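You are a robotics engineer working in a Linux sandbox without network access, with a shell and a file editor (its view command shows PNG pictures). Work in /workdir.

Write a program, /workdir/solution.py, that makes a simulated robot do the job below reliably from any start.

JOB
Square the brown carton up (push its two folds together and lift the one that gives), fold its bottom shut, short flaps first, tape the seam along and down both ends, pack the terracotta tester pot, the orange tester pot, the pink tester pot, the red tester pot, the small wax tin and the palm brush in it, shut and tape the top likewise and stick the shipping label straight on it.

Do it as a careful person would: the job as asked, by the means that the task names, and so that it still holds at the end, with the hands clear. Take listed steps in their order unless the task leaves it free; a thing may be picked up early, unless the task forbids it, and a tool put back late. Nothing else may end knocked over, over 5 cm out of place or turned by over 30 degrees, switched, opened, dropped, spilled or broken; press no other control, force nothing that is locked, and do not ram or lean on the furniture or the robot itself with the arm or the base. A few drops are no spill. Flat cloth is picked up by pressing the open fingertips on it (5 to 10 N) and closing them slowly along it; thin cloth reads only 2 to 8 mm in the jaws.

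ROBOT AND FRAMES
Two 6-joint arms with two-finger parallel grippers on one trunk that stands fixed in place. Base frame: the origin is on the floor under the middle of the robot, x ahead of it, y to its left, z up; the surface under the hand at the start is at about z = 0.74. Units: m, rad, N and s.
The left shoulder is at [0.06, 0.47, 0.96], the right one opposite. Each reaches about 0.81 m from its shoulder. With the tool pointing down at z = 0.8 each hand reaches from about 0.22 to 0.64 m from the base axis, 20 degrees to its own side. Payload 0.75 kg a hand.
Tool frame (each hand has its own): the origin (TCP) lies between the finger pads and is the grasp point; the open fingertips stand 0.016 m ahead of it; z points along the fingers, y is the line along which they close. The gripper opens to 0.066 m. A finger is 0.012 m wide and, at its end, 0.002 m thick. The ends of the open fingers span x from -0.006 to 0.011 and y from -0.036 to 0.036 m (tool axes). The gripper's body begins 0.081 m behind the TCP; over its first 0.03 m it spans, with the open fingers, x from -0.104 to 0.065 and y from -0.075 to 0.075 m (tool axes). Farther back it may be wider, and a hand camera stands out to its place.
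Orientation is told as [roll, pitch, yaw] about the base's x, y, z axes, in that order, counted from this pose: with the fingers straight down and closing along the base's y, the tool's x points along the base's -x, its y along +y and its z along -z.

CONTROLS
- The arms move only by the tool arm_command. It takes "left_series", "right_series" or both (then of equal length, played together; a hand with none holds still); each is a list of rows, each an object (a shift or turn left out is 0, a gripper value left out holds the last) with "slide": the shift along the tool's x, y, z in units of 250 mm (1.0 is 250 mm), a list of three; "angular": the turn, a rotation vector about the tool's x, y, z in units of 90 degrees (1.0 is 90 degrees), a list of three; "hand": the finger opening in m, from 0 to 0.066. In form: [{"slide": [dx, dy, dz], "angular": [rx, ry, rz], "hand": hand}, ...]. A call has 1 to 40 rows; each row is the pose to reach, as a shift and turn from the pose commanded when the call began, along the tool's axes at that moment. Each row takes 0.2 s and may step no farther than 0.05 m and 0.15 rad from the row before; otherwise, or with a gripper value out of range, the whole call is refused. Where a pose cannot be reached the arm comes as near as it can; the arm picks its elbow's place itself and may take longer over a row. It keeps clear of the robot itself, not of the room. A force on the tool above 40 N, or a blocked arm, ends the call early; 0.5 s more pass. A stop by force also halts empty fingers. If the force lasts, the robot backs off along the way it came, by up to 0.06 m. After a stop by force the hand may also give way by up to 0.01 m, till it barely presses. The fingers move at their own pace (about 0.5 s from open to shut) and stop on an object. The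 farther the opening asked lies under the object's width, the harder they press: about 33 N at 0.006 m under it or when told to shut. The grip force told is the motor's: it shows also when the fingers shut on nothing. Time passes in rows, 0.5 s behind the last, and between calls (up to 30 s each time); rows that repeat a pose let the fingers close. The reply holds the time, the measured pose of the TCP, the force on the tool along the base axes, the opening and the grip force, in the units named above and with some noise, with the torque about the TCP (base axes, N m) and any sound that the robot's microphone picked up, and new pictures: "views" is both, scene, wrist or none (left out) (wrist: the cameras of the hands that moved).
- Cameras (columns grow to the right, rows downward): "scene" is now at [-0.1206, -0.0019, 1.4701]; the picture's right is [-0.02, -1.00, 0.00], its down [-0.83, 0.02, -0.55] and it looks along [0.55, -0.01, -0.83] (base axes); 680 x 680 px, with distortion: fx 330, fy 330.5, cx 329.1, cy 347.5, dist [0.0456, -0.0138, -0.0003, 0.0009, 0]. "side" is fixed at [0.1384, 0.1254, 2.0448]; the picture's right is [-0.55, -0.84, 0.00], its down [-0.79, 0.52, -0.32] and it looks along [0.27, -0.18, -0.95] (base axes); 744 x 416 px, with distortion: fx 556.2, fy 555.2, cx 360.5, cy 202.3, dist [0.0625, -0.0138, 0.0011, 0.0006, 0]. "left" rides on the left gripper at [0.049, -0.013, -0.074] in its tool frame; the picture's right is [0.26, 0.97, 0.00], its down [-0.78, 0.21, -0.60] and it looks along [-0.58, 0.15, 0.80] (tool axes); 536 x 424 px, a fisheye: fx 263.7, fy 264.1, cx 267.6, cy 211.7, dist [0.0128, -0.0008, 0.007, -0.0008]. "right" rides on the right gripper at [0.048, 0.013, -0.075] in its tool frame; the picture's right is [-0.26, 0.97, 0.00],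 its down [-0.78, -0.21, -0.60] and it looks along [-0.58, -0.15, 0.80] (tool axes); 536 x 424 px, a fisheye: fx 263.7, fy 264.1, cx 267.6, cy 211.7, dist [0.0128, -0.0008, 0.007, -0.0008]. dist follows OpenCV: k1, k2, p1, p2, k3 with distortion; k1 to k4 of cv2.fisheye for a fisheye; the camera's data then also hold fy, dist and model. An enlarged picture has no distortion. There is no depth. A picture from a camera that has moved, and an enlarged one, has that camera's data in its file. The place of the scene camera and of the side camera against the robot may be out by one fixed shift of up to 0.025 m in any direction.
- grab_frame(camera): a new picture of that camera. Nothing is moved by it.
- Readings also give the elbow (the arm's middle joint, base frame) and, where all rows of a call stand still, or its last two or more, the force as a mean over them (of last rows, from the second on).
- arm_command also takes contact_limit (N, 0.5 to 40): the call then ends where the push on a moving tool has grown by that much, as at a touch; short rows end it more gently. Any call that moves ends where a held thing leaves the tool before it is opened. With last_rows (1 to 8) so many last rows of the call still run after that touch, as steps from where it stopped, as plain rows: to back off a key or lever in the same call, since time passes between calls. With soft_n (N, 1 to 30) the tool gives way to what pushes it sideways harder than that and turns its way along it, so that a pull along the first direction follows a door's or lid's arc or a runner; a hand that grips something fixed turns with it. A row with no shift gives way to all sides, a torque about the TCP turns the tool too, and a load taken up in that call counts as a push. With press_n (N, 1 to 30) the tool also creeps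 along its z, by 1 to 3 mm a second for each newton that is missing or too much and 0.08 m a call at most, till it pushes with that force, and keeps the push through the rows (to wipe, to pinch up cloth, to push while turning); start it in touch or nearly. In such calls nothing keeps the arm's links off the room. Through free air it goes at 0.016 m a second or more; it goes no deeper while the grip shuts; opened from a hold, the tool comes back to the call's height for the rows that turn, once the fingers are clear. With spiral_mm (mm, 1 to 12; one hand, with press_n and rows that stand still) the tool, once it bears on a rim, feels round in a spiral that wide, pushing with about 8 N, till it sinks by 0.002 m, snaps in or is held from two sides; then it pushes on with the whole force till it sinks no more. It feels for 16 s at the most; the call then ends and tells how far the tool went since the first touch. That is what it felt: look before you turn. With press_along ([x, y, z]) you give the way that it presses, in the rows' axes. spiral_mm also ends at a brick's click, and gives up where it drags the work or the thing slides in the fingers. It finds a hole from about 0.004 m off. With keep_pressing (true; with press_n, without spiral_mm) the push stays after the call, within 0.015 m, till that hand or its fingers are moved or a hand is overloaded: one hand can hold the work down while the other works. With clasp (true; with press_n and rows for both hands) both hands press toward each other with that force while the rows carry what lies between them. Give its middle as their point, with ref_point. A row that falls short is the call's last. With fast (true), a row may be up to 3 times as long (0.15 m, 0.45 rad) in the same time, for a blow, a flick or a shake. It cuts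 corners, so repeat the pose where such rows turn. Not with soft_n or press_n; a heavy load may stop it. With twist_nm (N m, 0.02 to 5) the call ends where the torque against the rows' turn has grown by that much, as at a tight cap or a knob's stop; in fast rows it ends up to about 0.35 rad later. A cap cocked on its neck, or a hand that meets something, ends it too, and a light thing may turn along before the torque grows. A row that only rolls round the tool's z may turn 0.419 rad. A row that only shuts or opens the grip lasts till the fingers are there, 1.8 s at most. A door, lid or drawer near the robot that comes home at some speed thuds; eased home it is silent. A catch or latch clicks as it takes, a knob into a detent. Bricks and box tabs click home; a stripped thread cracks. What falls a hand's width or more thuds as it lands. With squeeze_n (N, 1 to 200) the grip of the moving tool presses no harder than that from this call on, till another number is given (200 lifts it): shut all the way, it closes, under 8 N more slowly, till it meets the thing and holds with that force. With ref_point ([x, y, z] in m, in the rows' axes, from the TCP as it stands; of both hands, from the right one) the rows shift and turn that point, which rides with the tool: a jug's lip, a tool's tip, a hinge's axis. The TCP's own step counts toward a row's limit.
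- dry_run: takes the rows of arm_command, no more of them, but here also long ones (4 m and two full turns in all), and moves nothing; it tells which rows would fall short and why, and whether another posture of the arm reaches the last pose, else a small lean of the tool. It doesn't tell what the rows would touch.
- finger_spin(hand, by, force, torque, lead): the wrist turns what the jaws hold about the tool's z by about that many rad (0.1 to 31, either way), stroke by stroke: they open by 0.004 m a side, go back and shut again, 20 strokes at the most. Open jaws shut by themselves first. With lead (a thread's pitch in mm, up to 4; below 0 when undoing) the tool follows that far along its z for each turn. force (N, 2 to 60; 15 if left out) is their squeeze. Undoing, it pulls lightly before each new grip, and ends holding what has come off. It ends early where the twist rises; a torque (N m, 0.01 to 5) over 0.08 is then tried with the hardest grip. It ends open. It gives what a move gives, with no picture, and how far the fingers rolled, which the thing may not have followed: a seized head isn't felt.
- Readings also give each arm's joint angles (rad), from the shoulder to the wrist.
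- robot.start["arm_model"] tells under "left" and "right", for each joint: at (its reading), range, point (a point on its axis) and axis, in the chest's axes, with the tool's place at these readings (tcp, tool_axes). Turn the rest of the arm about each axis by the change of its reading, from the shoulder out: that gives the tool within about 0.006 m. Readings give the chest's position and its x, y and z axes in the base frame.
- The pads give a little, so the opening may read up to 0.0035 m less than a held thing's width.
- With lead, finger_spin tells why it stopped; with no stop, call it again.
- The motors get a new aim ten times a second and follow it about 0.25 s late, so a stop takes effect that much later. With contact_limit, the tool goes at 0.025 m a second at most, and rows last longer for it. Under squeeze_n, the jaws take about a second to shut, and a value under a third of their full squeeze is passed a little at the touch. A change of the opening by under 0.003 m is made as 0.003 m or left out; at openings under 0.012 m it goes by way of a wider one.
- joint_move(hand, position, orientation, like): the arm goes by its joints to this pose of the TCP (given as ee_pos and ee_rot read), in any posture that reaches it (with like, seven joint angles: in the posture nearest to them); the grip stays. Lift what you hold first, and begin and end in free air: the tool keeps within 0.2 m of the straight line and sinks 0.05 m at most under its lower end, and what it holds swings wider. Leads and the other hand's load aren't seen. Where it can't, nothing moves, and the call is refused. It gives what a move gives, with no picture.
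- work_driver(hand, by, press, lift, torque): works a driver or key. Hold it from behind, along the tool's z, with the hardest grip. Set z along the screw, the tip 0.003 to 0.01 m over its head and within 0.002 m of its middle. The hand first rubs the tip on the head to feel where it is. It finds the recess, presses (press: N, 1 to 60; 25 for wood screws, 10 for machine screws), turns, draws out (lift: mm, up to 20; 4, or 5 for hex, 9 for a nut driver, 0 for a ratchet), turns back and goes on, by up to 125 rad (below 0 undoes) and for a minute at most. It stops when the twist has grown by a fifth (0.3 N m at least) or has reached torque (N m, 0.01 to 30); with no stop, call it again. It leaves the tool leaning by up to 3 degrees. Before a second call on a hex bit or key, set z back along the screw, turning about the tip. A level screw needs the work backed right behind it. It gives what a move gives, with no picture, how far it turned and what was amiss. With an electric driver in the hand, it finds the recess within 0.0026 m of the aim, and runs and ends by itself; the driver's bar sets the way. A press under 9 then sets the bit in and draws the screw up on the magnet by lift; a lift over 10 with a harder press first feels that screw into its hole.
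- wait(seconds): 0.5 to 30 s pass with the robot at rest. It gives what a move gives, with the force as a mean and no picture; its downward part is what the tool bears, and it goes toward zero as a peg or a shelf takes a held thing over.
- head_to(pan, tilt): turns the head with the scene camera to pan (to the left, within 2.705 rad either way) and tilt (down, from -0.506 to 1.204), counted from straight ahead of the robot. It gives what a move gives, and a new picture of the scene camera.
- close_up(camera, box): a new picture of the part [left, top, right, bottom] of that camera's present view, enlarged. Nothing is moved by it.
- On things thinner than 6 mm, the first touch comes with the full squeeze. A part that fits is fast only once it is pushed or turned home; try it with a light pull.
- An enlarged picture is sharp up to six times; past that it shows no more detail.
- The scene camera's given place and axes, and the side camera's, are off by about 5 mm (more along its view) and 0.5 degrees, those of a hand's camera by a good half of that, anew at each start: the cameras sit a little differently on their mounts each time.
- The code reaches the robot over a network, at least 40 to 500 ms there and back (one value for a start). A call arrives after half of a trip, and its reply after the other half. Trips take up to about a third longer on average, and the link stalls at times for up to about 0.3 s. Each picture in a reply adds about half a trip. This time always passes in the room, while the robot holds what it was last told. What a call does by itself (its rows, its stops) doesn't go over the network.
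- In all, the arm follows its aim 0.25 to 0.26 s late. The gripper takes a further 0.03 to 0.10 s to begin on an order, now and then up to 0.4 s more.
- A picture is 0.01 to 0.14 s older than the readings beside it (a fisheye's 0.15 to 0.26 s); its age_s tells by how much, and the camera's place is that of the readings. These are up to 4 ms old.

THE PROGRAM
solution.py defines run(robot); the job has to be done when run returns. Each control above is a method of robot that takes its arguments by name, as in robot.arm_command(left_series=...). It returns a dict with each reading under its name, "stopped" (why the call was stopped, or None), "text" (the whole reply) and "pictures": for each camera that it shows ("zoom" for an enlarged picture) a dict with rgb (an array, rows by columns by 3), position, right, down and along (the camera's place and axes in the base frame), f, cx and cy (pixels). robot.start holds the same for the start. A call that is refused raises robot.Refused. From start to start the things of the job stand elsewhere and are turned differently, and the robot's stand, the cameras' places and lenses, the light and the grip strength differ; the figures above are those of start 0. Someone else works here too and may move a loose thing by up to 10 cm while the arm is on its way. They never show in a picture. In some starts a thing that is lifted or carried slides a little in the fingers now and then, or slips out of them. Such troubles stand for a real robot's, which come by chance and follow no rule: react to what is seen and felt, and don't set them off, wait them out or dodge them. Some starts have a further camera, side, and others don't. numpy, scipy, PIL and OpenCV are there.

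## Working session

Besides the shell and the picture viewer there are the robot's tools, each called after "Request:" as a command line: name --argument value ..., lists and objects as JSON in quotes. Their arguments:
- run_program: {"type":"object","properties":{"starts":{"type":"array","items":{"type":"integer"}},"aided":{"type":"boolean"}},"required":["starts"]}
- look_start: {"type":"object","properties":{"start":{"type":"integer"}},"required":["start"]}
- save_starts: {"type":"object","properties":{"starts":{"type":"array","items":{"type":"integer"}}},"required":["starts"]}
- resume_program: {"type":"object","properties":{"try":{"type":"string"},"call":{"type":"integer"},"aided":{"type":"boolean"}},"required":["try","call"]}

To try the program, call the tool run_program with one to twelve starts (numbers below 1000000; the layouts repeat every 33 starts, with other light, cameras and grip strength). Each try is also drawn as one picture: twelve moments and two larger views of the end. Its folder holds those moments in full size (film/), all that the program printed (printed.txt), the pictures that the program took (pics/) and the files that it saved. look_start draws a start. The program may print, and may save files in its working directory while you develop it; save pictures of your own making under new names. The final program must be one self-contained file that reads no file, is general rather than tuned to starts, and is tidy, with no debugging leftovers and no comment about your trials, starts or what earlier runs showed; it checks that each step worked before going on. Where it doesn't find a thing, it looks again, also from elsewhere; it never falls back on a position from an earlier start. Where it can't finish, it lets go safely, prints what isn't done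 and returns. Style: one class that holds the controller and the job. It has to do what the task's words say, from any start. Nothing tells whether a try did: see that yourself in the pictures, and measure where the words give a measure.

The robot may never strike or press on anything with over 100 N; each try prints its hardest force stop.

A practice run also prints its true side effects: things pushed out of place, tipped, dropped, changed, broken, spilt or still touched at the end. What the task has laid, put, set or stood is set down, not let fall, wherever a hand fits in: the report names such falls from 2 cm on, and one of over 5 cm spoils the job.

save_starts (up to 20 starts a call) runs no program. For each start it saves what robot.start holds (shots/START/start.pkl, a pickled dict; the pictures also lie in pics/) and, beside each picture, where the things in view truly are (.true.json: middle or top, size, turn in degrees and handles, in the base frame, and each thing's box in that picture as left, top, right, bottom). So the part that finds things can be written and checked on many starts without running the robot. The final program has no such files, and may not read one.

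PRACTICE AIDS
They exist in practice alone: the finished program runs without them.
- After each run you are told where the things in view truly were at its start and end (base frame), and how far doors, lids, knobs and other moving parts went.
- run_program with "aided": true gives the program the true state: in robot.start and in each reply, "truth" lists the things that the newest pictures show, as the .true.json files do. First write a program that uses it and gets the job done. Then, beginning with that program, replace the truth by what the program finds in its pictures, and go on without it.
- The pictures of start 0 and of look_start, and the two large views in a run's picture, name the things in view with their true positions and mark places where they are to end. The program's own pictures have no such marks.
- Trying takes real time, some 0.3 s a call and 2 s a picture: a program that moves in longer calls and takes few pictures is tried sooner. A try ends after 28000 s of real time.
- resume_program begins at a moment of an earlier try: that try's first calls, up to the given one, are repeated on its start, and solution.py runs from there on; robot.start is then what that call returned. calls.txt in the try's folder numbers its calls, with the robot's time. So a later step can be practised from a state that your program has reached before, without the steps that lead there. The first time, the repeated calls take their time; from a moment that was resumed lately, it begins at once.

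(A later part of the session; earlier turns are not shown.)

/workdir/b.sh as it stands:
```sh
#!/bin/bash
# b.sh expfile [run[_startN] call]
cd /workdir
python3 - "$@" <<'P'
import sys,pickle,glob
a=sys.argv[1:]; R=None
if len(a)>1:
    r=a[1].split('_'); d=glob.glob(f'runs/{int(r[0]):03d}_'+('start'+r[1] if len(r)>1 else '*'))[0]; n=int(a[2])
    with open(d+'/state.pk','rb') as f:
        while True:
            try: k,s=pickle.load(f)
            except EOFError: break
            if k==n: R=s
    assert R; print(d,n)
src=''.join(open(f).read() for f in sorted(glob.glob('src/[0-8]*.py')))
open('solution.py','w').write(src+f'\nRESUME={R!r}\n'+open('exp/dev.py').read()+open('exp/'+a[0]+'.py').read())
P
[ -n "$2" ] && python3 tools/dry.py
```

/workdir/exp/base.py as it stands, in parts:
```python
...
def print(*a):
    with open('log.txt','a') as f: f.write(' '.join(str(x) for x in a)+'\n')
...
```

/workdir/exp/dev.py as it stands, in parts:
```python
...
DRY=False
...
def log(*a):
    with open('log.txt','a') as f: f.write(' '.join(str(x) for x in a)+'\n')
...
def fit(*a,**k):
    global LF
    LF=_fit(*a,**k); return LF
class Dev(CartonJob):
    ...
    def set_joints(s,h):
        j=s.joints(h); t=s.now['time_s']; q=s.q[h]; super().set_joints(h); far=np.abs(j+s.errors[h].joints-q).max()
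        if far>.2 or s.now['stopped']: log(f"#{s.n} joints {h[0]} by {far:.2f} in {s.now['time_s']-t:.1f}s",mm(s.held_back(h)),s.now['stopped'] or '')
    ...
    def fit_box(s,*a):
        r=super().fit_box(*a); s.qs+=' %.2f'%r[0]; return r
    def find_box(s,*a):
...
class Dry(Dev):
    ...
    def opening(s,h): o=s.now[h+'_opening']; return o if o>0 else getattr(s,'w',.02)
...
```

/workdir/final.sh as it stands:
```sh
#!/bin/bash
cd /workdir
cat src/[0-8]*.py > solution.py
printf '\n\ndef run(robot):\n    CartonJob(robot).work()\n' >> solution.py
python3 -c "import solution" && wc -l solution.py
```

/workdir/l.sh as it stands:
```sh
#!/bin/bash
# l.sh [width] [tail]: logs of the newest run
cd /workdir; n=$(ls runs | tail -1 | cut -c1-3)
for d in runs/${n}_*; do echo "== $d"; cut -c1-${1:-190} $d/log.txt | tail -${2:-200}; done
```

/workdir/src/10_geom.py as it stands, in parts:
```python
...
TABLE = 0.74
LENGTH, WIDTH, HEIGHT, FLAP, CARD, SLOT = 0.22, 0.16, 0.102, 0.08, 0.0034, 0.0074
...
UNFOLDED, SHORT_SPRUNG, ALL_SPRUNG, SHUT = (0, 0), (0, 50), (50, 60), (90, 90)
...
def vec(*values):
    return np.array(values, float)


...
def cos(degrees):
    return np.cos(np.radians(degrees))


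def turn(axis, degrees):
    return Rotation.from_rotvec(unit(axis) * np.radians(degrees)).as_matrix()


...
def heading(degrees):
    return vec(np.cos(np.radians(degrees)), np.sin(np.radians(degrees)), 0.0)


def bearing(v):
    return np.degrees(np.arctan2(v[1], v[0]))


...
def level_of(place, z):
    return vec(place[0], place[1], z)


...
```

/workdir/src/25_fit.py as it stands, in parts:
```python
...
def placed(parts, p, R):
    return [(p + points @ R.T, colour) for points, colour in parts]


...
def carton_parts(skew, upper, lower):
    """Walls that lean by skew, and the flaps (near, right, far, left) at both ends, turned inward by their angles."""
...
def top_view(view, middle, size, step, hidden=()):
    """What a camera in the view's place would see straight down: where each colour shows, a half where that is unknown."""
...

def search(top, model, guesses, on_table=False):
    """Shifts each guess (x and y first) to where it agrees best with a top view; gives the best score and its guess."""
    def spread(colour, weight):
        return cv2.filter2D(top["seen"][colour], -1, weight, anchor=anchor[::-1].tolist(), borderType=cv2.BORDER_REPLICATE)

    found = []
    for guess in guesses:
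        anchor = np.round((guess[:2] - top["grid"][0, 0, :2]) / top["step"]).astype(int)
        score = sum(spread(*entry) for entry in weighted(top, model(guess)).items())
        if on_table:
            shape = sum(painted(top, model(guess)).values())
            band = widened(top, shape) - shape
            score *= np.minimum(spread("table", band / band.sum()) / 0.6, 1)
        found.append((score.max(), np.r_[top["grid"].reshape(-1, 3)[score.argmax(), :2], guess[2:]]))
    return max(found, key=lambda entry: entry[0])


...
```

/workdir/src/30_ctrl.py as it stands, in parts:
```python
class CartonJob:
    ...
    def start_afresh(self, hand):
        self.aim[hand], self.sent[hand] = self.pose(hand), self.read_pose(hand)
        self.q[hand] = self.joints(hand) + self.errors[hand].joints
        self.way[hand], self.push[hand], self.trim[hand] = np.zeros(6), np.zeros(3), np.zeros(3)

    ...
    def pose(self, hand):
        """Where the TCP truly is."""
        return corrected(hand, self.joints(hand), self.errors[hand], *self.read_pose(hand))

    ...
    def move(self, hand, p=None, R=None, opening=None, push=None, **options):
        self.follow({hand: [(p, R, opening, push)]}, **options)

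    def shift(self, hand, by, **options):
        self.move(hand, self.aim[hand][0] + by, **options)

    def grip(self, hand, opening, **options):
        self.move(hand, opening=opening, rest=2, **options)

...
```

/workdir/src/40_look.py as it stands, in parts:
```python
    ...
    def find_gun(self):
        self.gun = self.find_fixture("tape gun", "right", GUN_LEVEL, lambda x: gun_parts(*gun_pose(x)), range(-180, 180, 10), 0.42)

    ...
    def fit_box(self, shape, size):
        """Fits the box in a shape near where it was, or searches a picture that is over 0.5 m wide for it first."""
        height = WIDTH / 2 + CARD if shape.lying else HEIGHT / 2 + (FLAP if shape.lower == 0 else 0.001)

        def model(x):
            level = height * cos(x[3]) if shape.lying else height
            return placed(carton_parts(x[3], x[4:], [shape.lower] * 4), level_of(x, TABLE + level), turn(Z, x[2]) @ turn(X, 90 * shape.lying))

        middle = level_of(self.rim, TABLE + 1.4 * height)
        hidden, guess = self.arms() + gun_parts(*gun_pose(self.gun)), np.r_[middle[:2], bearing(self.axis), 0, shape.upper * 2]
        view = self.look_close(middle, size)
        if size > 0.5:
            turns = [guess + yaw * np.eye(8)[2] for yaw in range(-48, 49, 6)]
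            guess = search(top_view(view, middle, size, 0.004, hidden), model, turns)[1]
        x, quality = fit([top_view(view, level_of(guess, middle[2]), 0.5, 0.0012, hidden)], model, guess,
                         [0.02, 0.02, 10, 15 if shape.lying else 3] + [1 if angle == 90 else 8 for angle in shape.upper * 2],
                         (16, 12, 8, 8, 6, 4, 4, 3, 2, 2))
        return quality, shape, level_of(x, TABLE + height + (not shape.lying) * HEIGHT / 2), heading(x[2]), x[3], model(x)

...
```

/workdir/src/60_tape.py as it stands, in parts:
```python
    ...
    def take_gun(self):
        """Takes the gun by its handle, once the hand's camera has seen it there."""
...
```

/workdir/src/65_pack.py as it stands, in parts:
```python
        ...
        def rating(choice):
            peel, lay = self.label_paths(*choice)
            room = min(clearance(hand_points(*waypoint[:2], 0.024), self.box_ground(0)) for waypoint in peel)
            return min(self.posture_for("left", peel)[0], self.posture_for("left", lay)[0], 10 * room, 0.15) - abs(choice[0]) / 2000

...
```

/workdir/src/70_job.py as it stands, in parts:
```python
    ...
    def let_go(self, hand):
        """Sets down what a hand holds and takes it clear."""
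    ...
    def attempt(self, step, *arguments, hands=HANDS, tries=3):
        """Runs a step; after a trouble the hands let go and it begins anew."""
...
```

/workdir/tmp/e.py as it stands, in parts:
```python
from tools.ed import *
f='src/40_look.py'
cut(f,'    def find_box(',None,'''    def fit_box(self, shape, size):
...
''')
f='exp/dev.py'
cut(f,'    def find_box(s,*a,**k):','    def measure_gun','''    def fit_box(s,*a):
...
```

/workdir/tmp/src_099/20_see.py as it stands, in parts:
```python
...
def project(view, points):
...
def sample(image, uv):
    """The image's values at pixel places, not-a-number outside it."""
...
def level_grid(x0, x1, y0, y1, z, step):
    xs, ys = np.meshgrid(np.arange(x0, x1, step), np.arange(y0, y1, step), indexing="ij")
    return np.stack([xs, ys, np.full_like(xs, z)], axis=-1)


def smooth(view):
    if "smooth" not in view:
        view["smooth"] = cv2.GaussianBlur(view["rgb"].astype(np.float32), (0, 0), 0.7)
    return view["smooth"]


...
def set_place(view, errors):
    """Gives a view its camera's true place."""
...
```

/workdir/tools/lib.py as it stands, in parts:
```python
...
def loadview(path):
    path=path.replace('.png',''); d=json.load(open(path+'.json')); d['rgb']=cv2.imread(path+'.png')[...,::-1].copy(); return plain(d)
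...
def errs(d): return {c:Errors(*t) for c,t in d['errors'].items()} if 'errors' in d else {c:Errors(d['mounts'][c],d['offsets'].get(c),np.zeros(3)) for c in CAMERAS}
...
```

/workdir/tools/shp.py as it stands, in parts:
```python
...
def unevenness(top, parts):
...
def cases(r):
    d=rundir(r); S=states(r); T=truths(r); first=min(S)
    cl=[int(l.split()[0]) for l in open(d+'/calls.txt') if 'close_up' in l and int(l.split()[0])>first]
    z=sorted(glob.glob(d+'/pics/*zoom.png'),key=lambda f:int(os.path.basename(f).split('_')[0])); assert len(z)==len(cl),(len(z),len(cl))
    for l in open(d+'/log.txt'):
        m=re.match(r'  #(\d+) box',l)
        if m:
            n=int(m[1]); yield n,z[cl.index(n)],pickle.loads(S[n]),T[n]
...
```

View /workdir/tmp/m.png

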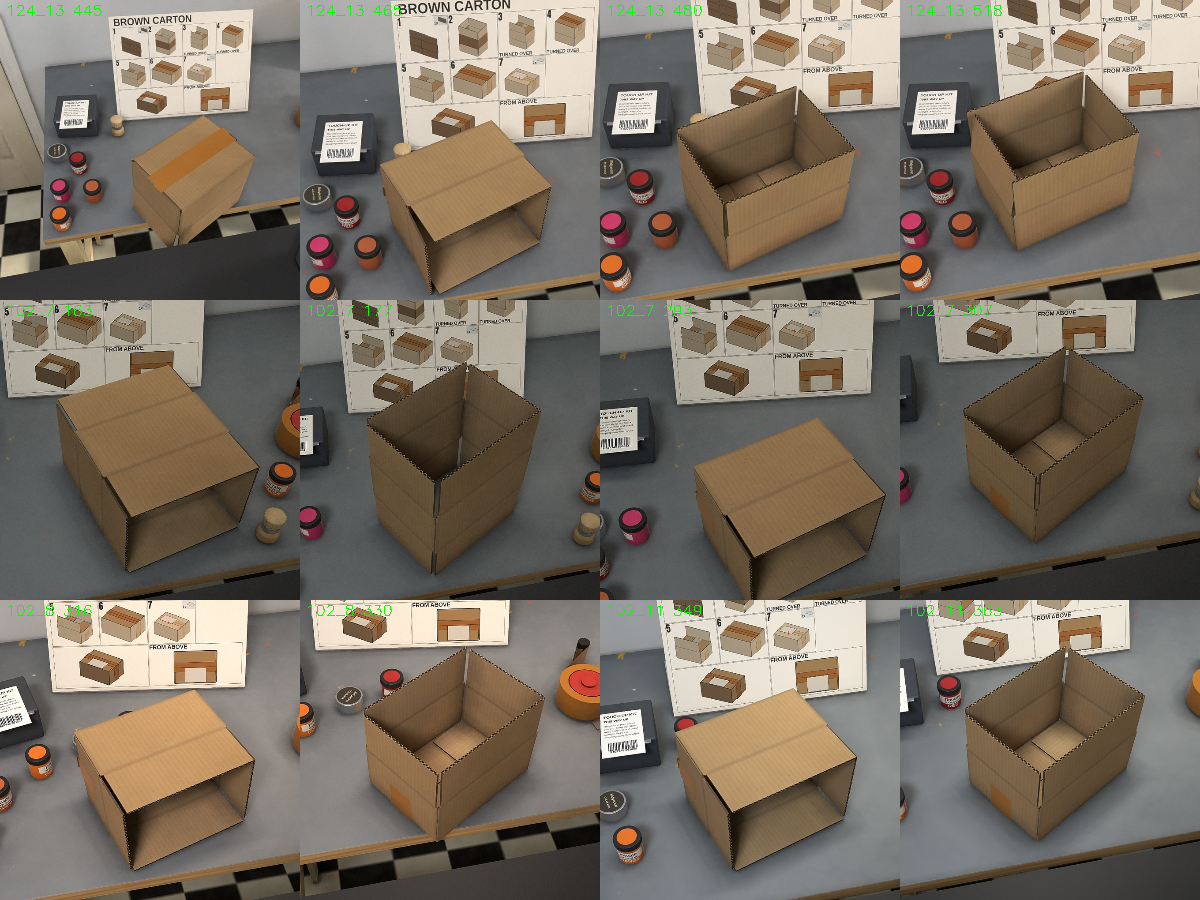

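```bash
cd /workdir && cat > tmp/v.py <<'P'
from tools.shp import *
def spread(v,pts):
    red=sample(smooth(v),project(v,pts))[...,0]; lo,hi=np.nanpercentile(red,(10,90)); return 1-lo/hi
def sp(v,sh,rim,ax,sk):
    R=turn(Z,bearing(ax))@turn(X,90*sh.lying); c=rim-(not sh.lying)*HEIGHT/2*Z
    side=np.sign((v['p']-c)@R[:,1]); g=np.array(list(itertools.product(np.linspace(-1,1,15),repeat=2)))
    wall=np.c_[g[:,0]*.09,np.full(len(g),side*WIDTH/2),g[:,1]*.04]; end=np.c_[g*(.09,.065),np.full(len(g),HEIGHT/2+FLAP*(sh.upper==UNFOLDED))]
    return spread(v,c+wall@R.T),spread(v,c+end@R.T)
for r in sys.argv[1:]:
    last=None
    for n,f,st,T in cases(r):
        b=Off(); b.__dict__.update(st); v=loadview(f); v.update(camera='scene',q=None,table=st['tables']['scene']); b.v=set_place(v,errs(st))
        c=T.get('brown carton',{}); key=(c.get('tilt'),round(c.get('centre',[0,0,0])[2],2),sum(round(t['now']/90) for k,t in T.items() if 'flap' in k)>1)
        if key==last and not r.startswith('124'): continue
        last=key; out=[]
        for sh in SH[:5]:
            q,_,rim,ax,sk,parts=b.fit_box(sh,.8)
            out.append('%2d/%2d/%2d '%(100*q,*(100*np.array(sp(v,sh,rim,ax,sk)))))
        print(r,n,*out,key,flush=True)
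P
PYTHONPATH=.:$PYTHONPATH python3 tmp/v.py 124_13 102_7 102_8 > tmp/a.txt & PYTHONPATH=.:$PYTHONPATH python3 tmp/v.py 102_11 102_1 102_2 102_3 102_10 > tmp/b.txt; wait; cat tmp/a.txt tmp/b.txt
```

```text
124_13 427 85/ 4/ 8  84/12/13  84/ 8/ 9  63/ 8/31  53/19/49  (90, 0.87, True)
124_13 445 90/ 5/ 7  89/ 7/29  89/20/ 8  57/ 8/31  67/18/33  (90, 0.87, True)
124_13 465 81/57/ 5  85/ 5/43  81/30/ 5  80/ 5/39  63/58/53  (180, 0.91, False)
124_13 480 84/ 5/42  84/35/ 7  87/11/40  77/42/42  66/16/57  (90, 0.79, True)
124_13 494 83/ 8/41  85/34/10  91/10/42  70/29/41  74/ 7/54  (90, 0.79, False)
124_13 503 83/ 7/41  85/34/ 8  92/10/41  67/29/40  69/ 7/55  (90, 0.79, False)
124_13 518 91/ 6/48  92/39/12  93/12/50  82/49/30  53/ 8/57  (90, 0.79, False)
102_7 163 57/50/ 8  38/ 7/57  64/32/10  89/ 6/31  74/61/37  (0, 0.74, False)
102_7 177 25/12/38  22/27/ 8  43/ 9/52  54/38/11  87/ 8/34  (90, 0.87, False)
102_7 202 77/ 7/77  72/80/32  70/12/78  51/39/10  51/ 7/82  (90, 0.87, True)
102_7 293 89/61/ 6  96/ 4/32  93/30/ 8  79/ 8/29  82/51/33  (180, 0.91, False)
102_7 307 93/10/31  92/28/20  96/12/32  60/39/21  67/20/58  (90, 0.79, False)
102_7 636 52/48/81  61/83/34  59/36/38  41/84/46  49/49/68  (90, 0.79, True)
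102_8 186 52/28/ 9  49/10/54  49/58/11  91/ 8/37  74/66/31  (0, 0.74, False)
102_8 200 29/10/41  22/25/ 9  42/ 8/48  56/39/27  89/ 8/38  (90, 0.87, False)
102_8 225 75/ 7/75  69/80/28  67/13/76  54/78/88  56/36/81  (90, 0.87, True)
102_8 316 88/75/ 7  95/ 7/44  91/29/ 7  80/ 5/36  45/71/47  (180, 0.91, False)
102_8 330 90/10/36  90/22/17  91/11/36  61/43/23  67/40/37  (90, 0.79, False)
102_8 748 56/49/69  60/73/36  56/39/49  45/85/90  48/53/68  (90, 0.79, True)
102_11 220 59/51/ 8  37/ 8/62  61/35/10  89/ 7/32  74/60/33  (0, 0.74, False)
102_11 234 28/ 8/33  23/25/ 7  44/ 7/43  52/34/30  85/ 7/32  (90, 0.87, False)
102_11 259 78/ 7/78  74/82/26  73/11/79  45/51/48  57/ 7/82  (90, 0.87, True)
102_11 349 87/71/ 8  93/ 8/37  88/28/ 8  68/ 8/41  52/70/49  (180, 0.91, False)
102_11 363 93/ 9/29  92/22/16  96/10/28  61/45/31  58/40/58  (90, 0.79, False)
102_11 764 52/39/73  57/76/36  57/39/61  42/39/36  24/72/70  (90, 0.79, True)
102_1 156 57/48/ 9  37/ 6/55  62/32/10  93/ 6/30  76/55/39  (0, 0.74, False)
102_1 170 25/27/37  21/27/ 8  40/10/45  47/36/10  86/ 9/31  (90, 0.87, False)
102_1 195 74/ 7/76  71/81/26  72/11/77  45/38/26  52/ 6/79  (90, 0.87, True)
102_2 191 56/36/ 9  34/10/49  61/30/ 9  88/10/32  55/52/34  (0, 0.74, False)
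102_3 191 29/37/ 8  31/ 7/44  42/44/ 9  85/ 6/50  66/46/32  (0, 0.74, False)
102_10 241 47/57/10  42/12/61  65/37/12  83/10/39  70/63/36  (0, 0.74, False)
102_10 255 30/41/32  23/27/ 9  42/ 7/43  58/29/13  83/ 8/28  (90, 0.87, False)
102_10 280 77/ 6/80  74/86/41  71/12/81  61/78/39  44/28/86  (90, 0.87, True)
102_10 371 85/67/10  91/10/38  86/30/11  78/10/40  63/64/47  (180, 0.91, False)
102_10 385 94/ 8/35  94/28/20  96/10/31  64/42/20  58/26/63  (90, 0.79, False)
102_10 656 88/ 8/48  87/44/18  90/11/51  59/57/21  51/43/64  (90, 0.79, True)
102_10 672 87/ 8/49  88/41/19  90/10/50  59/55/21  52/49/62  (90, 0.79, False)
102_10 704 88/ 8/48  88/41/20  90/10/52  56/54/25  51/50/63  (90, 0.79, True)
```

```bash
cd /workdir && cat > tmp/p.py <<'P'
from tools.ed import *
sub('src/25_fit.py','''def search(top, model''','''def unevenness(top, points):
    """How much the lightness varies among those of the points that show: little on a wall, much in an opening."""
    light = sample(np.where(top["known"], top["tones"][..., 0], np.nan).astype(np.float32), project(top, points))
    return 1 - np.divide(*np.nanpercentile(light, (10, 90))) if np.isfinite(light).any() else 0.0


def shape_doubt(top, shape, middle, R):
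    """What the shading of a long wall and of the upper end says against a shape of the box; its outline doesn't tell."""
    wall = level_grid(-0.09, 0.09, -0.04, 0.04, WIDTH / 2 * (1 if shape.lying else -1), 0.008)[..., [0, 2, 1]]
    end = level_grid(-0.09, 0.09, -0.065, 0.065, HEIGHT / 2 + FLAP * (shape.upper == UNFOLDED), 0.008)
    wall, end = (unevenness(top, middle + points @ R.T) for points in (wall, end))
    return max(wall - 0.15, 0) + max({UNFOLDED: 0.35 - end, SHUT: end - 0.15}.get(shape.upper, 0), 0)


def search(top, model''')
cut('src/40_look.py','''        def model(x):
            level = height''','''        middle = level_of(self.rim''','''        def pose(x):
            return level_of(x, TABLE + height * cos(x[3] * shape.lying)), turn(Z, x[2]) @ turn(X, 90 * shape.lying)

        def model(x):
            return placed(carton_parts(x[3], x[4:], [shape.lower] * 4), *pose(x))

''')
s=open('src/40_look.py').read(); i=s.index('        x, quality = fit([top_view(view, level_of(guess, middle[2])')
s=s[:i]+'''        top = top_view(view, level_of(guess, middle[2]), 0.5, 0.0012, hidden)
        x, quality = fit([top], model, guess, [0.02, 0.02, 10, 15 if shape.lying else 3] + [1 if angle == 90 else 8 for angle in shape.upper * 2],
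                         (16, 12, 8, 8, 6, 4, 4, 3, 2, 2))
        rim = level_of(x, TABLE + height + (not shape.lying) * HEIGHT / 2)
        return quality - 2 * shape_doubt(top, shape, *pose(x)), quality, shape, rim, heading(x[2]), x[3], model(x)

    def find_box(self, *shapes):
        """Finds the box; gives the first shape where that fits well, else the one that fits best."""
        fits = [self.fit_box(shapes[0], 0.5)]
        if fits[0][len(shapes) == 1] < 0.8:
            fits += [self.fit_box(shape, 0.8) for shape in shapes]
        _, quality, shape, *found = max(fits, key=lambda entry: entry[len(shapes) == 1])
        if quality < 0.7:
            raise RuntimeError("the carton isn't as it should be")
        self.rim, self.axis, self.skew, self.box = found
        return shape
'''
open('src/40_look.py','w').write(s)
sub('exp/dev.py',"s.qs+=' %.2f'%r[0]","s.qs+=' %d/%d'%(100*r[0],100*r[1])")
P
PYTHONPATH=.:$PYTHONPATH python3 tmp/p.py; sed -n '/def fit_box/,$p' src/40_look.py; cat > tmp/v.py <<'P'
from tools.shp import *
for r in sys.argv[1:]:
    last=None
    for n,f,st,T in cases(r):
        b=Off(); b.__dict__.update(st); v=loadview(f); v.update(camera='scene',q=None,table=st['tables']['scene']); b.v=set_place(v,errs(st))
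        c=T.get('brown carton',{}); key=(c.get('tilt'),round(c.get('centre',[0,0,0])[2],2),sum(round(t['now']/90) for k,t in T.items() if 'flap' in k)>1)
        if key==last and not r.startswith('124'): continue
        last=key
        print(r,n,*['%3d'%(100*b.fit_box(sh,.8)[0]) for sh in SH[:5]],key,flush=True)
P
PYTHONPATH=.:$PYTHONPATH python3 tmp/v.py 124_13 102_7 > tmp/a.txt & PYTHONPATH=.:$PYTHONPATH python3 tmp/v.py 102_11 102_10 > tmp/b.txt; wait; cat tmp/a.txt tmp/b.txt
```

```text
    def fit_box(self, shape, size):
        """Fits the box in a shape near where it was, or searches a picture that is over 0.5 m wide for it first."""
        height = WIDTH / 2 + CARD if shape.lying else HEIGHT / 2 + (FLAP if shape.lower == 0 else 0.001)

        def pose(x):
            return level_of(x, TABLE + height * cos(x[3] * shape.lying)), turn(Z, x[2]) @ turn(X, 90 * shape.lying)

        def model(x):
            return placed(carton_parts(x[3], x[4:], [shape.lower] * 4), *pose(x))

        middle = level_of(self.rim, TABLE + 1.4 * height)
        hidden, guess = self.arms() + gun_parts(*gun_pose(self.gun)), np.r_[middle[:2], bearing(self.axis), 0, shape.upper * 2]
        view = self.look_close(middle, size)
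        if size > 0.5:
            turns = [guess + yaw * np.eye(8)[2] for yaw in range(-48, 49, 6)]
            guess = search(top_view(view, middle, size, 0.004, hidden), model, turns)[1]
        top = top_view(view, level_of(guess, middle[2]), 0.5, 0.0012, hidden)
        x, quality = fit([top], model, guess, [0.02, 0.02, 10, 15 if shape.lying else 3] + [1 if angle == 90 else 8 for angle in shape.upper * 2],
                         (16, 12, 8, 8, 6, 4, 4, 3, 2, 2))
        rim = level_of(x, TABLE + height + (not shape.lying) * HEIGHT / 2)
        return quality - 2 * shape_doubt(top, shape, *pose(x)), quality, shape, rim, heading(x[2]), x[3], model(x)

    def find_box(self, *shapes):
        """Finds the box; gives the first shape where that fits well, else the one that fits best."""
        fits = [self.fit_box(shapes[0], 0.5)]
        if fits[0][len(shapes) == 1] < 0.8:
            fits += [self.fit_box(shape, 0.8) for shape in shapes]
        _, quality, shape, *found = max(fits, key=lambda entry: entry[len(shapes) == 1])
        if quality < 0.7:
            raise RuntimeError("the carton isn't as it should be")
        self.rim, self.axis, self.skew, self.box = found
        return shape
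124_13 427  83  39  45  42  46 (90, 0.87, True)
124_13 445  90  54  39  16  24 (90, 0.87, True)
124_13 465   2  85  -5  67 -20 (180, 0.91, False)
124_13 480  29  -4  87  22  66 (90, 0.79, True)
124_13 494  27   2  91  27  74 (90, 0.79, False)
124_13 503  30   2  92  22  69 (90, 0.79, False)
124_13 518  21   5  93   2  53 (90, 0.79, False)
102_7 163  -7  38 -34  82 -30 (0, 0.74, False)
102_7 177 -25 -51  43 -11  87 (90, 0.87, False)
102_7 202 -33 -77  70 -40  51 (90, 0.87, True)
102_7 293  19  88  20  72 -19 (180, 0.91, False)
102_7 307  53  39  91 -13  53 (90, 0.79, False)
102_7 636 -127 -72  12 -90  -4 (90, 0.79, True)
102_11 220 -14  37 -23  80 -54 (0, 0.74, False)
102_11 234 -14 -53  44  15  78 (90, 0.87, False)
102_11 259 -37 -83  73 -26  57 (90, 0.87, True)
102_11 349  10  92  17  64 -42 (180, 0.91, False)
102_11 363  52  42  92  -7   9 (90, 0.79, False)
102_11 764 -118 -55  -3  23 -74 (90, 0.79, True)
102_10 241 -28  42 -14  83 -16 (0, 0.74, False)
102_10 255 -10 -53  42  19  75 (90, 0.87, False)
102_10 280 -44 -72  71 -57  18 (90, 0.87, True)
102_10 371  13  91  10  78   1 (180, 0.91, False)
102_10 385  52  37  92 -24  39 (90, 0.79, False)
102_10 656  20   7  90 -62   0 (90, 0.79, True)
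102_10 672  20   9  90 -58  -1 (90, 0.79, False)
102_10 704  20   7  90 -48  -1 (90, 0.79, True)
```

```bash
cd /workdir && cat > tmp/p.py <<'P'
from tools.ed import *
sub('src/40_look.py','return quality - 2 * shape_doubt(top, shape, *pose(x)), quality, shape, rim','return quality, shape_doubt(top, shape, *pose(x)), shape, rim',
'''        fits = [self.fit_box(shapes[0], 0.5)]
        if fits[0][len(shapes) == 1] < 0.8:''','''        def rating(entry):
            return entry[0] - 2 * entry[1] * (len(shapes) > 1)

        fits = [self.fit_box(shapes[0], 0.5)]
        if rating(fits[0]) < 0.8:''',
'_, quality, shape, *found = max(fits, key=lambda entry: entry[len(shapes) == 1])','quality, _, shape, *found = max(fits, key=rating)')
P
PYTHONPATH=.:$PYTHONPATH python3 tmp/p.py; cat > exp/e86.py <<'P'
def script(b):
    b.start_afresh('left'); b.set_joints('left')
    b.take_gun(); p,R=b.aim['right']; b.move('right',p+vec(.02,.04,0),turn(Z,35)@R)
    if not DRY:
        try: b.grip('right',.066); b.shift('right',.03*Z); b.grip('right',0.)
        except RuntimeError as e: log(e)
    b.let_go('right'); b.attempt(b.tidy_gun,hands=['right'],tries=4); b.find_gun(); log(b.gun_home)
    b.attempt(b.set_upright,90)
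P
./b.sh e86 124_13 426
```

```text
runs/124_start13 426
DRY t=103 ok
```

Request:
resume_program --try "124_start13" --call 426 --aided true

```text
start 13: the program ran to its end; ended at 992 s after 80 calls; force stops 0; side effects: none; picture: runs/127_start13/film.png
truly, at the start (base frame, m): terracotta tester pot middle [0.391, 0.027, 0.766], turned 76.0 degrees; brown carton inside top [0.411, -0.214, 0.823], turned -103.0 degrees; orange tester pot middle [0.321, 0.031, 0.766], turned -10.0 degrees; pink tester pot middle [0.407, 0.108, 0.766], turned -172.0 degrees; red tester pot middle [0.545, -0.05, 0.766], turned -48.0 degrees; small wax tin middle [0.547, 0.117, 0.754], turned -179.0 degrees; palm brush middle [0.421, -0.045, 0.771], turned 142.0 degrees; shipping label middle [0.636, 0.055, 0.815], turned -97.0 degrees; brown carton left wall middle [0.461, -0.194, 0.748], turned to 2.0 degrees (shut 90.0, open 0.0); brown carton back wall middle [0.419, -0.38, 0.751], turned to 178.0 degrees (shut 90.0, open 0.0); brown carton front bottom flap middle [0.365, -0.204, 0.742], turned to 0.0 degrees (shut 90.0, open 0.0); brown carton left bottom flap middle [0.375, -0.175, 0.748], turned to 0.0 degrees (shut 90.0, open 0.0); brown carton back bottom flap middle [0.33, -0.36, 0.751], turned to 0.0 degrees (shut 90.0, open 0.0); brown carton left top flap middle [0.546, -0.214, 0.748], turned to 0.0 degrees (shut 90.0, open 0.0); brown carton front top flap middle [0.543, -0.244, 0.742], turned to 0.0 degrees (shut 90.0, open 0.0); brown carton back top flap middle [0.508, -0.4, 0.751], turned to 0.0 degrees (shut 90.0, open 0.0)
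truly, at the end (base frame, m): brown carton middle [0.466, -0.145, 0.793], turned -59.0 degrees; terracotta tester pot middle [0.391, 0.027, 0.766], turned 76.0 degrees; orange tester pot middle [0.326, 0.109, 0.766], turned -16.0 degrees; pink tester pot middle [0.407, 0.108, 0.766], turned -172.0 degrees; red tester pot middle [0.49, 0.059, 0.766], turned -104.0 degrees; small wax tin middle [0.547, 0.117, 0.754], turned -179.0 degrees; palm brush middle [0.611, -0.062, 0.771], turned -175.0 degrees; shipping label middle [0.636, 0.055, 0.815], turned -97.0 degrees; brown carton back top flap middle [0.329, -0.232, 0.884], turned to 1.2 degrees (shut 90.0, open 0.0); brown carton right top flap middle [0.455, -0.285, 0.88], turned to 0.0 degrees (shut 90.0, open 0.0); brown carton back wall middle [0.328, -0.233, 0.792], turned to 91.5 degrees (shut 90.0, open 0.0); brown carton right wall middle [0.455, -0.285, 0.793], turned to 88.5 degrees (shut 90.0, open 0.0); red tape gun middle [0.515, -0.67, 0.769], turned -8.0 degrees; brown carton right bottom flap middle [0.433, -0.25, 0.746], turned to 89.7 degrees (shut 90.0, open 0.0); brown carton back bottom flap middle [0.363, -0.212, 0.742], turned to 90.0 degrees (shut 90.0, open 0.0); spindle middle [0.415, -0.865, 0.808], turned -90.0 degrees
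truly, parts that move: brown carton left wall turns from 90 (shut) to 0 (open) degrees: 2 at the start, 2 to 88.5 on the way, 88.5 at the end; brown carton back wall turns from 90 (shut) to 0 (open) degrees: 178 at the start, 91.5 to 178 on the way, 91.5 at the end; brown carton front bottom flap turns from 90 (shut) to 0 (open) degrees: 0 at the start, 0 to 90 on the way, 89.8 at the end; brown carton left bottom flap turns from 90 (shut) to 0 (open) degrees: 0 at the start, 0 to 90 on the way, 89.7 at the end; brown carton back bottom flap turns from 90 (shut) to 0 (open) degrees: 0 at the start, 0 to 90.3 on the way, 90 at the end; brown carton left top flap turns from 90 (shut) to 0 (open) degrees: 0 at the start, 0 to 0 on the way, -0 at the end; brown carton front top flap turns from 90 (shut) to 0 (open) degrees: 0 at the start, 0 to 0.3 on the way, -0 at the end; brown carton back top flap turns from 90 (shut) to 0 (open) degrees: 0 at the start, 0 to 3.3 on the way, 1.2 at the end
the right hand can't reach [ 0.552 -0.719  0.927]; trying again
```

```bash
cd /workdir && ./l.sh 150 40
```

```text
== runs/127_start13
#427 t=841 real=1 > take_gun
  #430 gun [  0.461  -0.689 -10.154] 
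  #435 confirm [ 3 -1] q 0.67 err [-2 -5]
#444 t=865 real=33 > let_go right
#448 t=872 real=40 > take_gun
  #451 gun [ 0.552 -0.708 82.847] 
  #456 confirm [ 1 -7] q 0.65 err [ -3 -10]
#459 !! take_gun: the right hand can't reach [ 0.552 -0.719  0.927]
#459 t=888 real=60 > let_go right
#459 t=888 real=60 > put_gun_back
  #476 gun [ 0.469 -0.683 -9.626] 
[ 0.46  -0.676 -8.929]
  #477 box [ 0.395 -0.184  0.922] -58.6 q 85/1 skew 4.2 (90, 90) 0 False err 1 -4 0 0.2 n4
  @477 brown carton [0.326, -0.221, 0.871] y-59.0 t90 | Bb=90 Bt=3 Bw=92 Fb=90 Lb=90 Lw=88 Rb=90
#477 t=913 real=95 > lay_down
  #492 box [ 0.464 -0.143  0.823] -72.1 q 85/0 skew -3.2 (0, 0) 90 True err 4 2 0 -0.1 n4
  @492 brown carton [0.46, -0.138, 0.905] y-72.0 t180 | red tape gun [0.515, -0.67, 0.769] y-8.0 t0 | Bt=1 Ft=0 Rb=90 Rt=0 Rw=88
#492 t=955 real=128 > stand_up
  #506 box [ 0.397 -0.193  0.843] -58.7 q 87/0 skew 1.0 (0, 0) 90 False err 3 -2 0 0.2 n2
  @506 brown carton [0.466, -0.145, 0.793] y-59.0 t90 | red tape gun [0.515, -0.67, 0.769] y-8.0 t0 | Bb=90 Bt=1 Bw=92 Rb=90 Rt=0 Rw=88
end #506 t=992 real=159
```

```bash
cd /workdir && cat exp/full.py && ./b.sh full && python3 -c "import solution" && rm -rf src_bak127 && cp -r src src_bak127
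```

```text
def script(b):
    b.work()
```

Request:
run_program --starts '[1,2,3,10,13,14,22,4,5,6,9,12]' --aided true

```text
start 1: the program ran to its end; ended at 1690 s after 851 calls; force stops 0; side effects: none; picture: runs/128_start1/film.png
truly, at the start (base frame, m): brown carton middle [0.419, -0.204, 0.742], turned -86.0 degrees; terracotta tester pot middle [0.334, -0.029, 0.766], turned -31.0 degrees; brown carton inside top [0.374, -0.207, 0.823], turned -86.0 degrees; orange tester pot middle [0.353, 0.105, 0.766], turned -20.0 degrees; pink tester pot middle [0.303, 0.196, 0.766], turned -135.0 degrees; red tester pot middle [0.539, 0.071, 0.766], turned 92.0 degrees; small wax tin middle [0.429, 0.147, 0.754], turned 89.0 degrees; palm brush middle [0.451, -0.007, 0.771], turned -180.0 degrees; shipping label middle [0.631, 0.092, 0.815], turned -74.0 degrees; brown carton left bottom flap middle [0.33, -0.18, 0.748], turned to 0.0 degrees (shut 90.0, open 0.0); brown carton front bottom flap middle [0.328, -0.21, 0.742], turned to 0.0 degrees (shut 90.0, open 0.0); brown carton left wall middle [0.417, -0.174, 0.748], turned to 2.0 degrees (shut 90.0, open 0.0); brown carton back bottom flap middle [0.338, -0.37, 0.751], turned to 0.0 degrees (shut 90.0, open 0.0); brown carton left top flap middle [0.504, -0.168, 0.748], turned to 0.0 degrees (shut 90.0, open 0.0); brown carton front top flap middle [0.51, -0.198, 0.742], turned to 0.0 degrees (shut 90.0, open 0.0); brown carton back wall middle [0.43, -0.364, 0.751], turned to 178.0 degrees (shut 90.0, open 0.0)
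truly, at the end (base frame, m): brown carton middle [0.466, -0.15, 0.792], turned -59.0 degrees; brown carton inside top [0.395, -0.191, 0.748], turned -59.0 degrees; orange tester pot middle [0.355, -0.224, 0.769], turned 122.0 degrees; pink tester pot middle [0.465, -0.227, 0.773], turned 161.0 degrees; red tester pot middle [0.395, -0.27, 0.773], turned -115.0 degrees; small wax tin middle [0.394, -0.113, 0.761], turned 103.0 degrees; palm brush middle [0.329, -0.161, 0.778], turned -53.0 degrees; shipping label middle [0.363, -0.213, 0.845], turned -151.0 degrees; brown carton right top flap middle [0.432, -0.255, 0.839], turned to 89.9 degrees (shut 90.0, open 0.0); brown carton back top flap middle [0.362, -0.216, 0.843], turned to 90.2 degrees (shut 90.0, open 0.0); brown carton back wall middle [0.327, -0.237, 0.792], turned to 91.6 degrees (shut 90.0, open 0.0); brown carton right wall middle [0.453, -0.29, 0.792], turned to 88.4 degrees (shut 90.0, open 0.0); spindle middle [0.365, -0.815, 0.808], turned -90.0 degrees; red tape gun middle [0.553, -0.587, 0.769], turned 29.0 degrees; brown carton back bottom flap middle [0.362, -0.216, 0.742], turned to 90.0 degrees (shut 90.0, open 0.0); brown carton front top flap middle [0.431, -0.171, 0.843], turned to 90.2 degrees (shut 90.0, open 0.0)
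truly, parts that move: brown carton left bottom flap turns from 90 (shut) to 0 (open) degrees: 0 at the start, 0 to 103.3 on the way, 89.7 at the end; brown carton front bottom flap turns from 90 (shut) to 0 (open) degrees: 0 at the start, 0 to 90.3 on the way, 90 at the end; brown carton left wall turns from 90 (shut) to 0 (open) degrees: 2 at the start, 2 to 134.5 on the way, 88.4 at the end; brown carton back bottom flap turns from 90 (shut) to 0 (open) degrees: 0 at the start, 0 to 90.3 on the way, 90 at the end; brown carton left top flap turns from 90 (shut) to 0 (open) degrees: 0 at the start, -0.7 to 100.9 on the way, 89.9 at the end; brown carton front top flap turns from 90 (shut) to 0 (open) degrees: 0 at the start, -0.6 to 90.3 on the way, 90.2 at the end; brown carton back wall turns from 90 (shut) to 0 (open) degrees: 178 at the start, 45.5 to 178 on the way, 91.6 at the end; brown carton back top flap turns from 90 (shut) to 0 (open) degrees: 0 at the start, -0.3 to 90.3 on the way, 90.2 at the end
The carton is packed, taped and labelled.

start 2: the program ran to its end; ended at 1612 s after 922 calls; force stops 0; side effects: none; picture: runs/128_start2/film.png
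truly, at the start (base frame, m): brown carton middle [0.39, -0.278, 0.742], turned -8.0 degrees; terracotta tester pot middle [0.316, -0.032, 0.766], turned -95.0 degrees; brown carton inside top [0.384, -0.322, 0.823], turned -8.0 degrees; orange tester pot middle [0.465, 0.098, 0.766], turned 41.0 degrees; pink tester pot middle [0.394, -0.043, 0.766], turned -125.0 degrees; red tester pot middle [0.314, 0.066, 0.766], turned 125.0 degrees; small wax tin middle [0.59, 0.079, 0.754], turned 3.0 degrees; palm brush middle [0.473, -0.083, 0.771], turned 91.0 degrees; shipping label middle [0.571, -0.049, 0.815], turned -100.0 degrees; brown carton left bottom flap middle [0.348, -0.36, 0.748], turned to 0.0 degrees (shut 90.0, open 0.0); brown carton left wall middle [0.36, -0.274, 0.748], turned to 2.0 degrees (shut 90.0, open 0.0); brown carton front bottom flap middle [0.377, -0.368, 0.742], turned to 0.0 degrees (shut 90.0, open 0.0); brown carton left top flap middle [0.373, -0.187, 0.748], turned to 0.0 degrees (shut 90.0, open 0.0); brown carton front top flap middle [0.403, -0.187, 0.742], turned to 0.0 degrees (shut 90.0, open 0.0); brown carton back bottom flap middle [0.536, -0.39, 0.751], turned to 0.0 degrees (shut 90.0, open 0.0); brown carton back wall middle [0.549, -0.3, 0.751], turned to 178.0 degrees (shut 90.0, open 0.0)
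truly, at the end (base frame, m): brown carton middle [0.455, -0.148, 0.792], turned -58.0 degrees; terracotta tester pot middle [0.43, -0.172, 0.769], turned -136.0 degrees; brown carton inside top [0.385, -0.191, 0.748], turned -58.0 degrees; orange tester pot middle [0.345, -0.219, 0.769], turned -156.0 degrees; pink tester pot middle [0.454, -0.229, 0.773], turned -126.0 degrees; red tester pot middle [0.384, -0.268, 0.773], turned -7.0 degrees; small wax tin middle [0.381, -0.115, 0.761], turned 36.0 degrees; palm brush middle [0.312, -0.158, 0.778], turned -142.0 degrees; shipping label middle [0.353, -0.212, 0.845], turned -148.0 degrees; red tape gun middle [0.454, -0.611, 0.769], turned -12.0 degrees; brown carton right top flap middle [0.423, -0.255, 0.839], turned to 89.9 degrees (shut 90.0, open 0.0); brown carton back top flap middle [0.353, -0.217, 0.843], turned to 90.2 degrees (shut 90.0, open 0.0); brown carton back wall middle [0.319, -0.239, 0.792], turned to 92.1 degrees (shut 90.0, open 0.0); brown carton right wall middle [0.445, -0.289, 0.792], turned to 87.9 degrees (shut 90.0, open 0.0); brown carton back bottom flap middle [0.353, -0.217, 0.742], turned to 90.0 degrees (shut 90.0, open 0.0); brown carton front top flap middle [0.42, -0.169, 0.843], turned to 90.2 degrees (shut 90.0, open 0.0)
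truly, parts that move: brown carton left bottom flap turns from 90 (shut) to 0 (open) degrees: 0 at the start, 0 to 107.2 on the way, 89.7 at the end; brown carton left wall turns from 90 (shut) to 0 (open) degrees: 2 at the start, 2 to 135 on the way, 87.9 at the end; brown carton front bottom flap turns from 90 (shut) to 0 (open) degrees: 0 at the start, -0.4 to 90.3 on the way, 90 at the end; brown carton left top flap turns from 90 (shut) to 0 (open) degrees: 0 at the start, -1.9 to 103.8 on the way, 89.9 at the end; brown carton front top flap turns from 90 (shut) to 0 (open) degrees: 0 at the start, -0.3 to 90.3 on the way, 90.2 at the end; brown carton back bottom flap turns from 90 (shut) to 0 (open) degrees: 0 at the start, 0 to 90.3 on the way, 90 at the end; brown carton back wall turns from 90 (shut) to 0 (open) degrees: 178 at the start, 45 to 178 on the way, 92.1 at the end; brown carton back top flap turns from 90 (shut) to 0 (open) degrees: 0 at the start, -0.6 to 90.3 on the way, 90.2 at the end
the wax tin is not where it was; trying again
the wax tin is not where it was; trying again
the wax tin is not where it was; trying again
the wax tin is not where it was; trying again
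The carton is packed, taped and labelled.

start 3: the program ran to its end; ended at 1833 s after 922 calls; force stops 0; side effects: none; picture: runs/128_start3/film.png
truly, at the start (base frame, m): brown carton middle [0.402, -0.207, 0.742], turned -60.0 degrees; terracotta tester pot middle [0.314, 0.043, 0.766], turned -68.0 degrees; brown carton inside top [0.364, -0.229, 0.823], turned -60.0 degrees; orange tester pot middle [0.292, 0.152, 0.766], turned -49.0 degrees; pink tester pot middle [0.423, 0.022, 0.766], turned -81.0 degrees; red tester pot middle [0.39, 0.132, 0.766], turned -46.0 degrees; small wax tin middle [0.497, 0.121, 0.754], turned 28.0 degrees; palm brush middle [0.534, -0.029, 0.771], turned -21.0 degrees; shipping label middle [0.621, 0.074, 0.815], turned -90.0 degrees; brown carton left bottom flap middle [0.311, -0.224, 0.748], turned to 0.0 degrees (shut 90.0, open 0.0); brown carton left wall middle [0.387, -0.181, 0.748], turned to 2.0 degrees (shut 90.0, open 0.0); brown carton front bottom flap middle [0.323, -0.252, 0.742], turned to 0.0 degrees (shut 90.0, open 0.0); brown carton left top flap middle [0.463, -0.137, 0.748], turned to 0.0 degrees (shut 90.0, open 0.0); brown carton back bottom flap middle [0.403, -0.391, 0.751], turned to 0.0 degrees (shut 90.0, open 0.0); brown carton front top flap middle [0.481, -0.161, 0.742], turned to 0.0 degrees (shut 90.0, open 0.0); brown carton back wall middle [0.482, -0.345, 0.751], turned to 178.0 degrees (shut 90.0, open 0.0)
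truly, at the end (base frame, m): brown carton middle [0.468, -0.147, 0.792], turned -59.0 degrees; terracotta tester pot middle [0.439, -0.176, 0.769], turned -104.0 degrees; brown carton inside top [0.399, -0.19, 0.748], turned -59.0 degrees; orange tester pot middle [0.359, -0.224, 0.769], turned 72.0 degrees; pink tester pot middle [0.464, -0.229, 0.773], turned -124.0 degrees; red tester pot middle [0.398, -0.263, 0.773], turned 167.0 degrees; small wax tin middle [0.391, -0.129, 0.761], turned 96.0 degrees; palm brush middle [0.333, -0.16, 0.778], turned 122.0 degrees; shipping label middle [0.368, -0.208, 0.845], turned -147.0 degrees; red tape gun middle [0.461, -0.585, 0.769], turned -12.0 degrees; brown carton right top flap middle [0.436, -0.254, 0.839], turned to 89.9 degrees (shut 90.0, open 0.0); brown carton back top flap middle [0.366, -0.216, 0.843], turned to 90.2 degrees (shut 90.0, open 0.0); brown carton back wall middle [0.332, -0.237, 0.792], turned to 92.1 degrees (shut 90.0, open 0.0); brown carton right wall middle [0.458, -0.288, 0.792], turned to 87.9 degrees (shut 90.0, open 0.0); spindle middle [0.365, -0.815, 0.808], turned -90.0 degrees; brown carton back bottom flap middle [0.366, -0.216, 0.742], turned to 90.0 degrees (shut 90.0, open 0.0)
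truly, parts that move: brown carton left bottom flap turns from 90 (shut) to 0 (open) degrees: 0 at the start, 0 to 105.9 on the way, 89.7 at the end; brown carton left wall turns from 90 (shut) to 0 (open) degrees: 2 at the start, 2 to 134.5 on the way, 87.9 at the end; brown carton front bottom flap turns from 90 (shut) to 0 (open) degrees: 0 at the start, -0.5 to 90.3 on the way, 90 at the end; brown carton left top flap turns from 90 (shut) to 0 (open) degrees: 0 at the start, 0 to 104.6 on the way, 89.9 at the end; brown carton back bottom flap turns from 90 (shut) to 0 (open) degrees: 0 at the start, 0 to 90.3 on the way, 90 at the end; brown carton front top flap turns from 90 (shut) to 0 (open) degrees: 0 at the start, -0.6 to 90.3 on the way, 90.2 at the end; brown carton back wall turns from 90 (shut) to 0 (open) degrees: 178 at the start, 45.5 to 178 on the way, 92.1 at the end; brown carton back top flap turns from 90 (shut) to 0 (open) degrees: 0 at the start, -1.2 to 90.3 on the way, 90.2 at the end
the palm brush is not where it was; trying again
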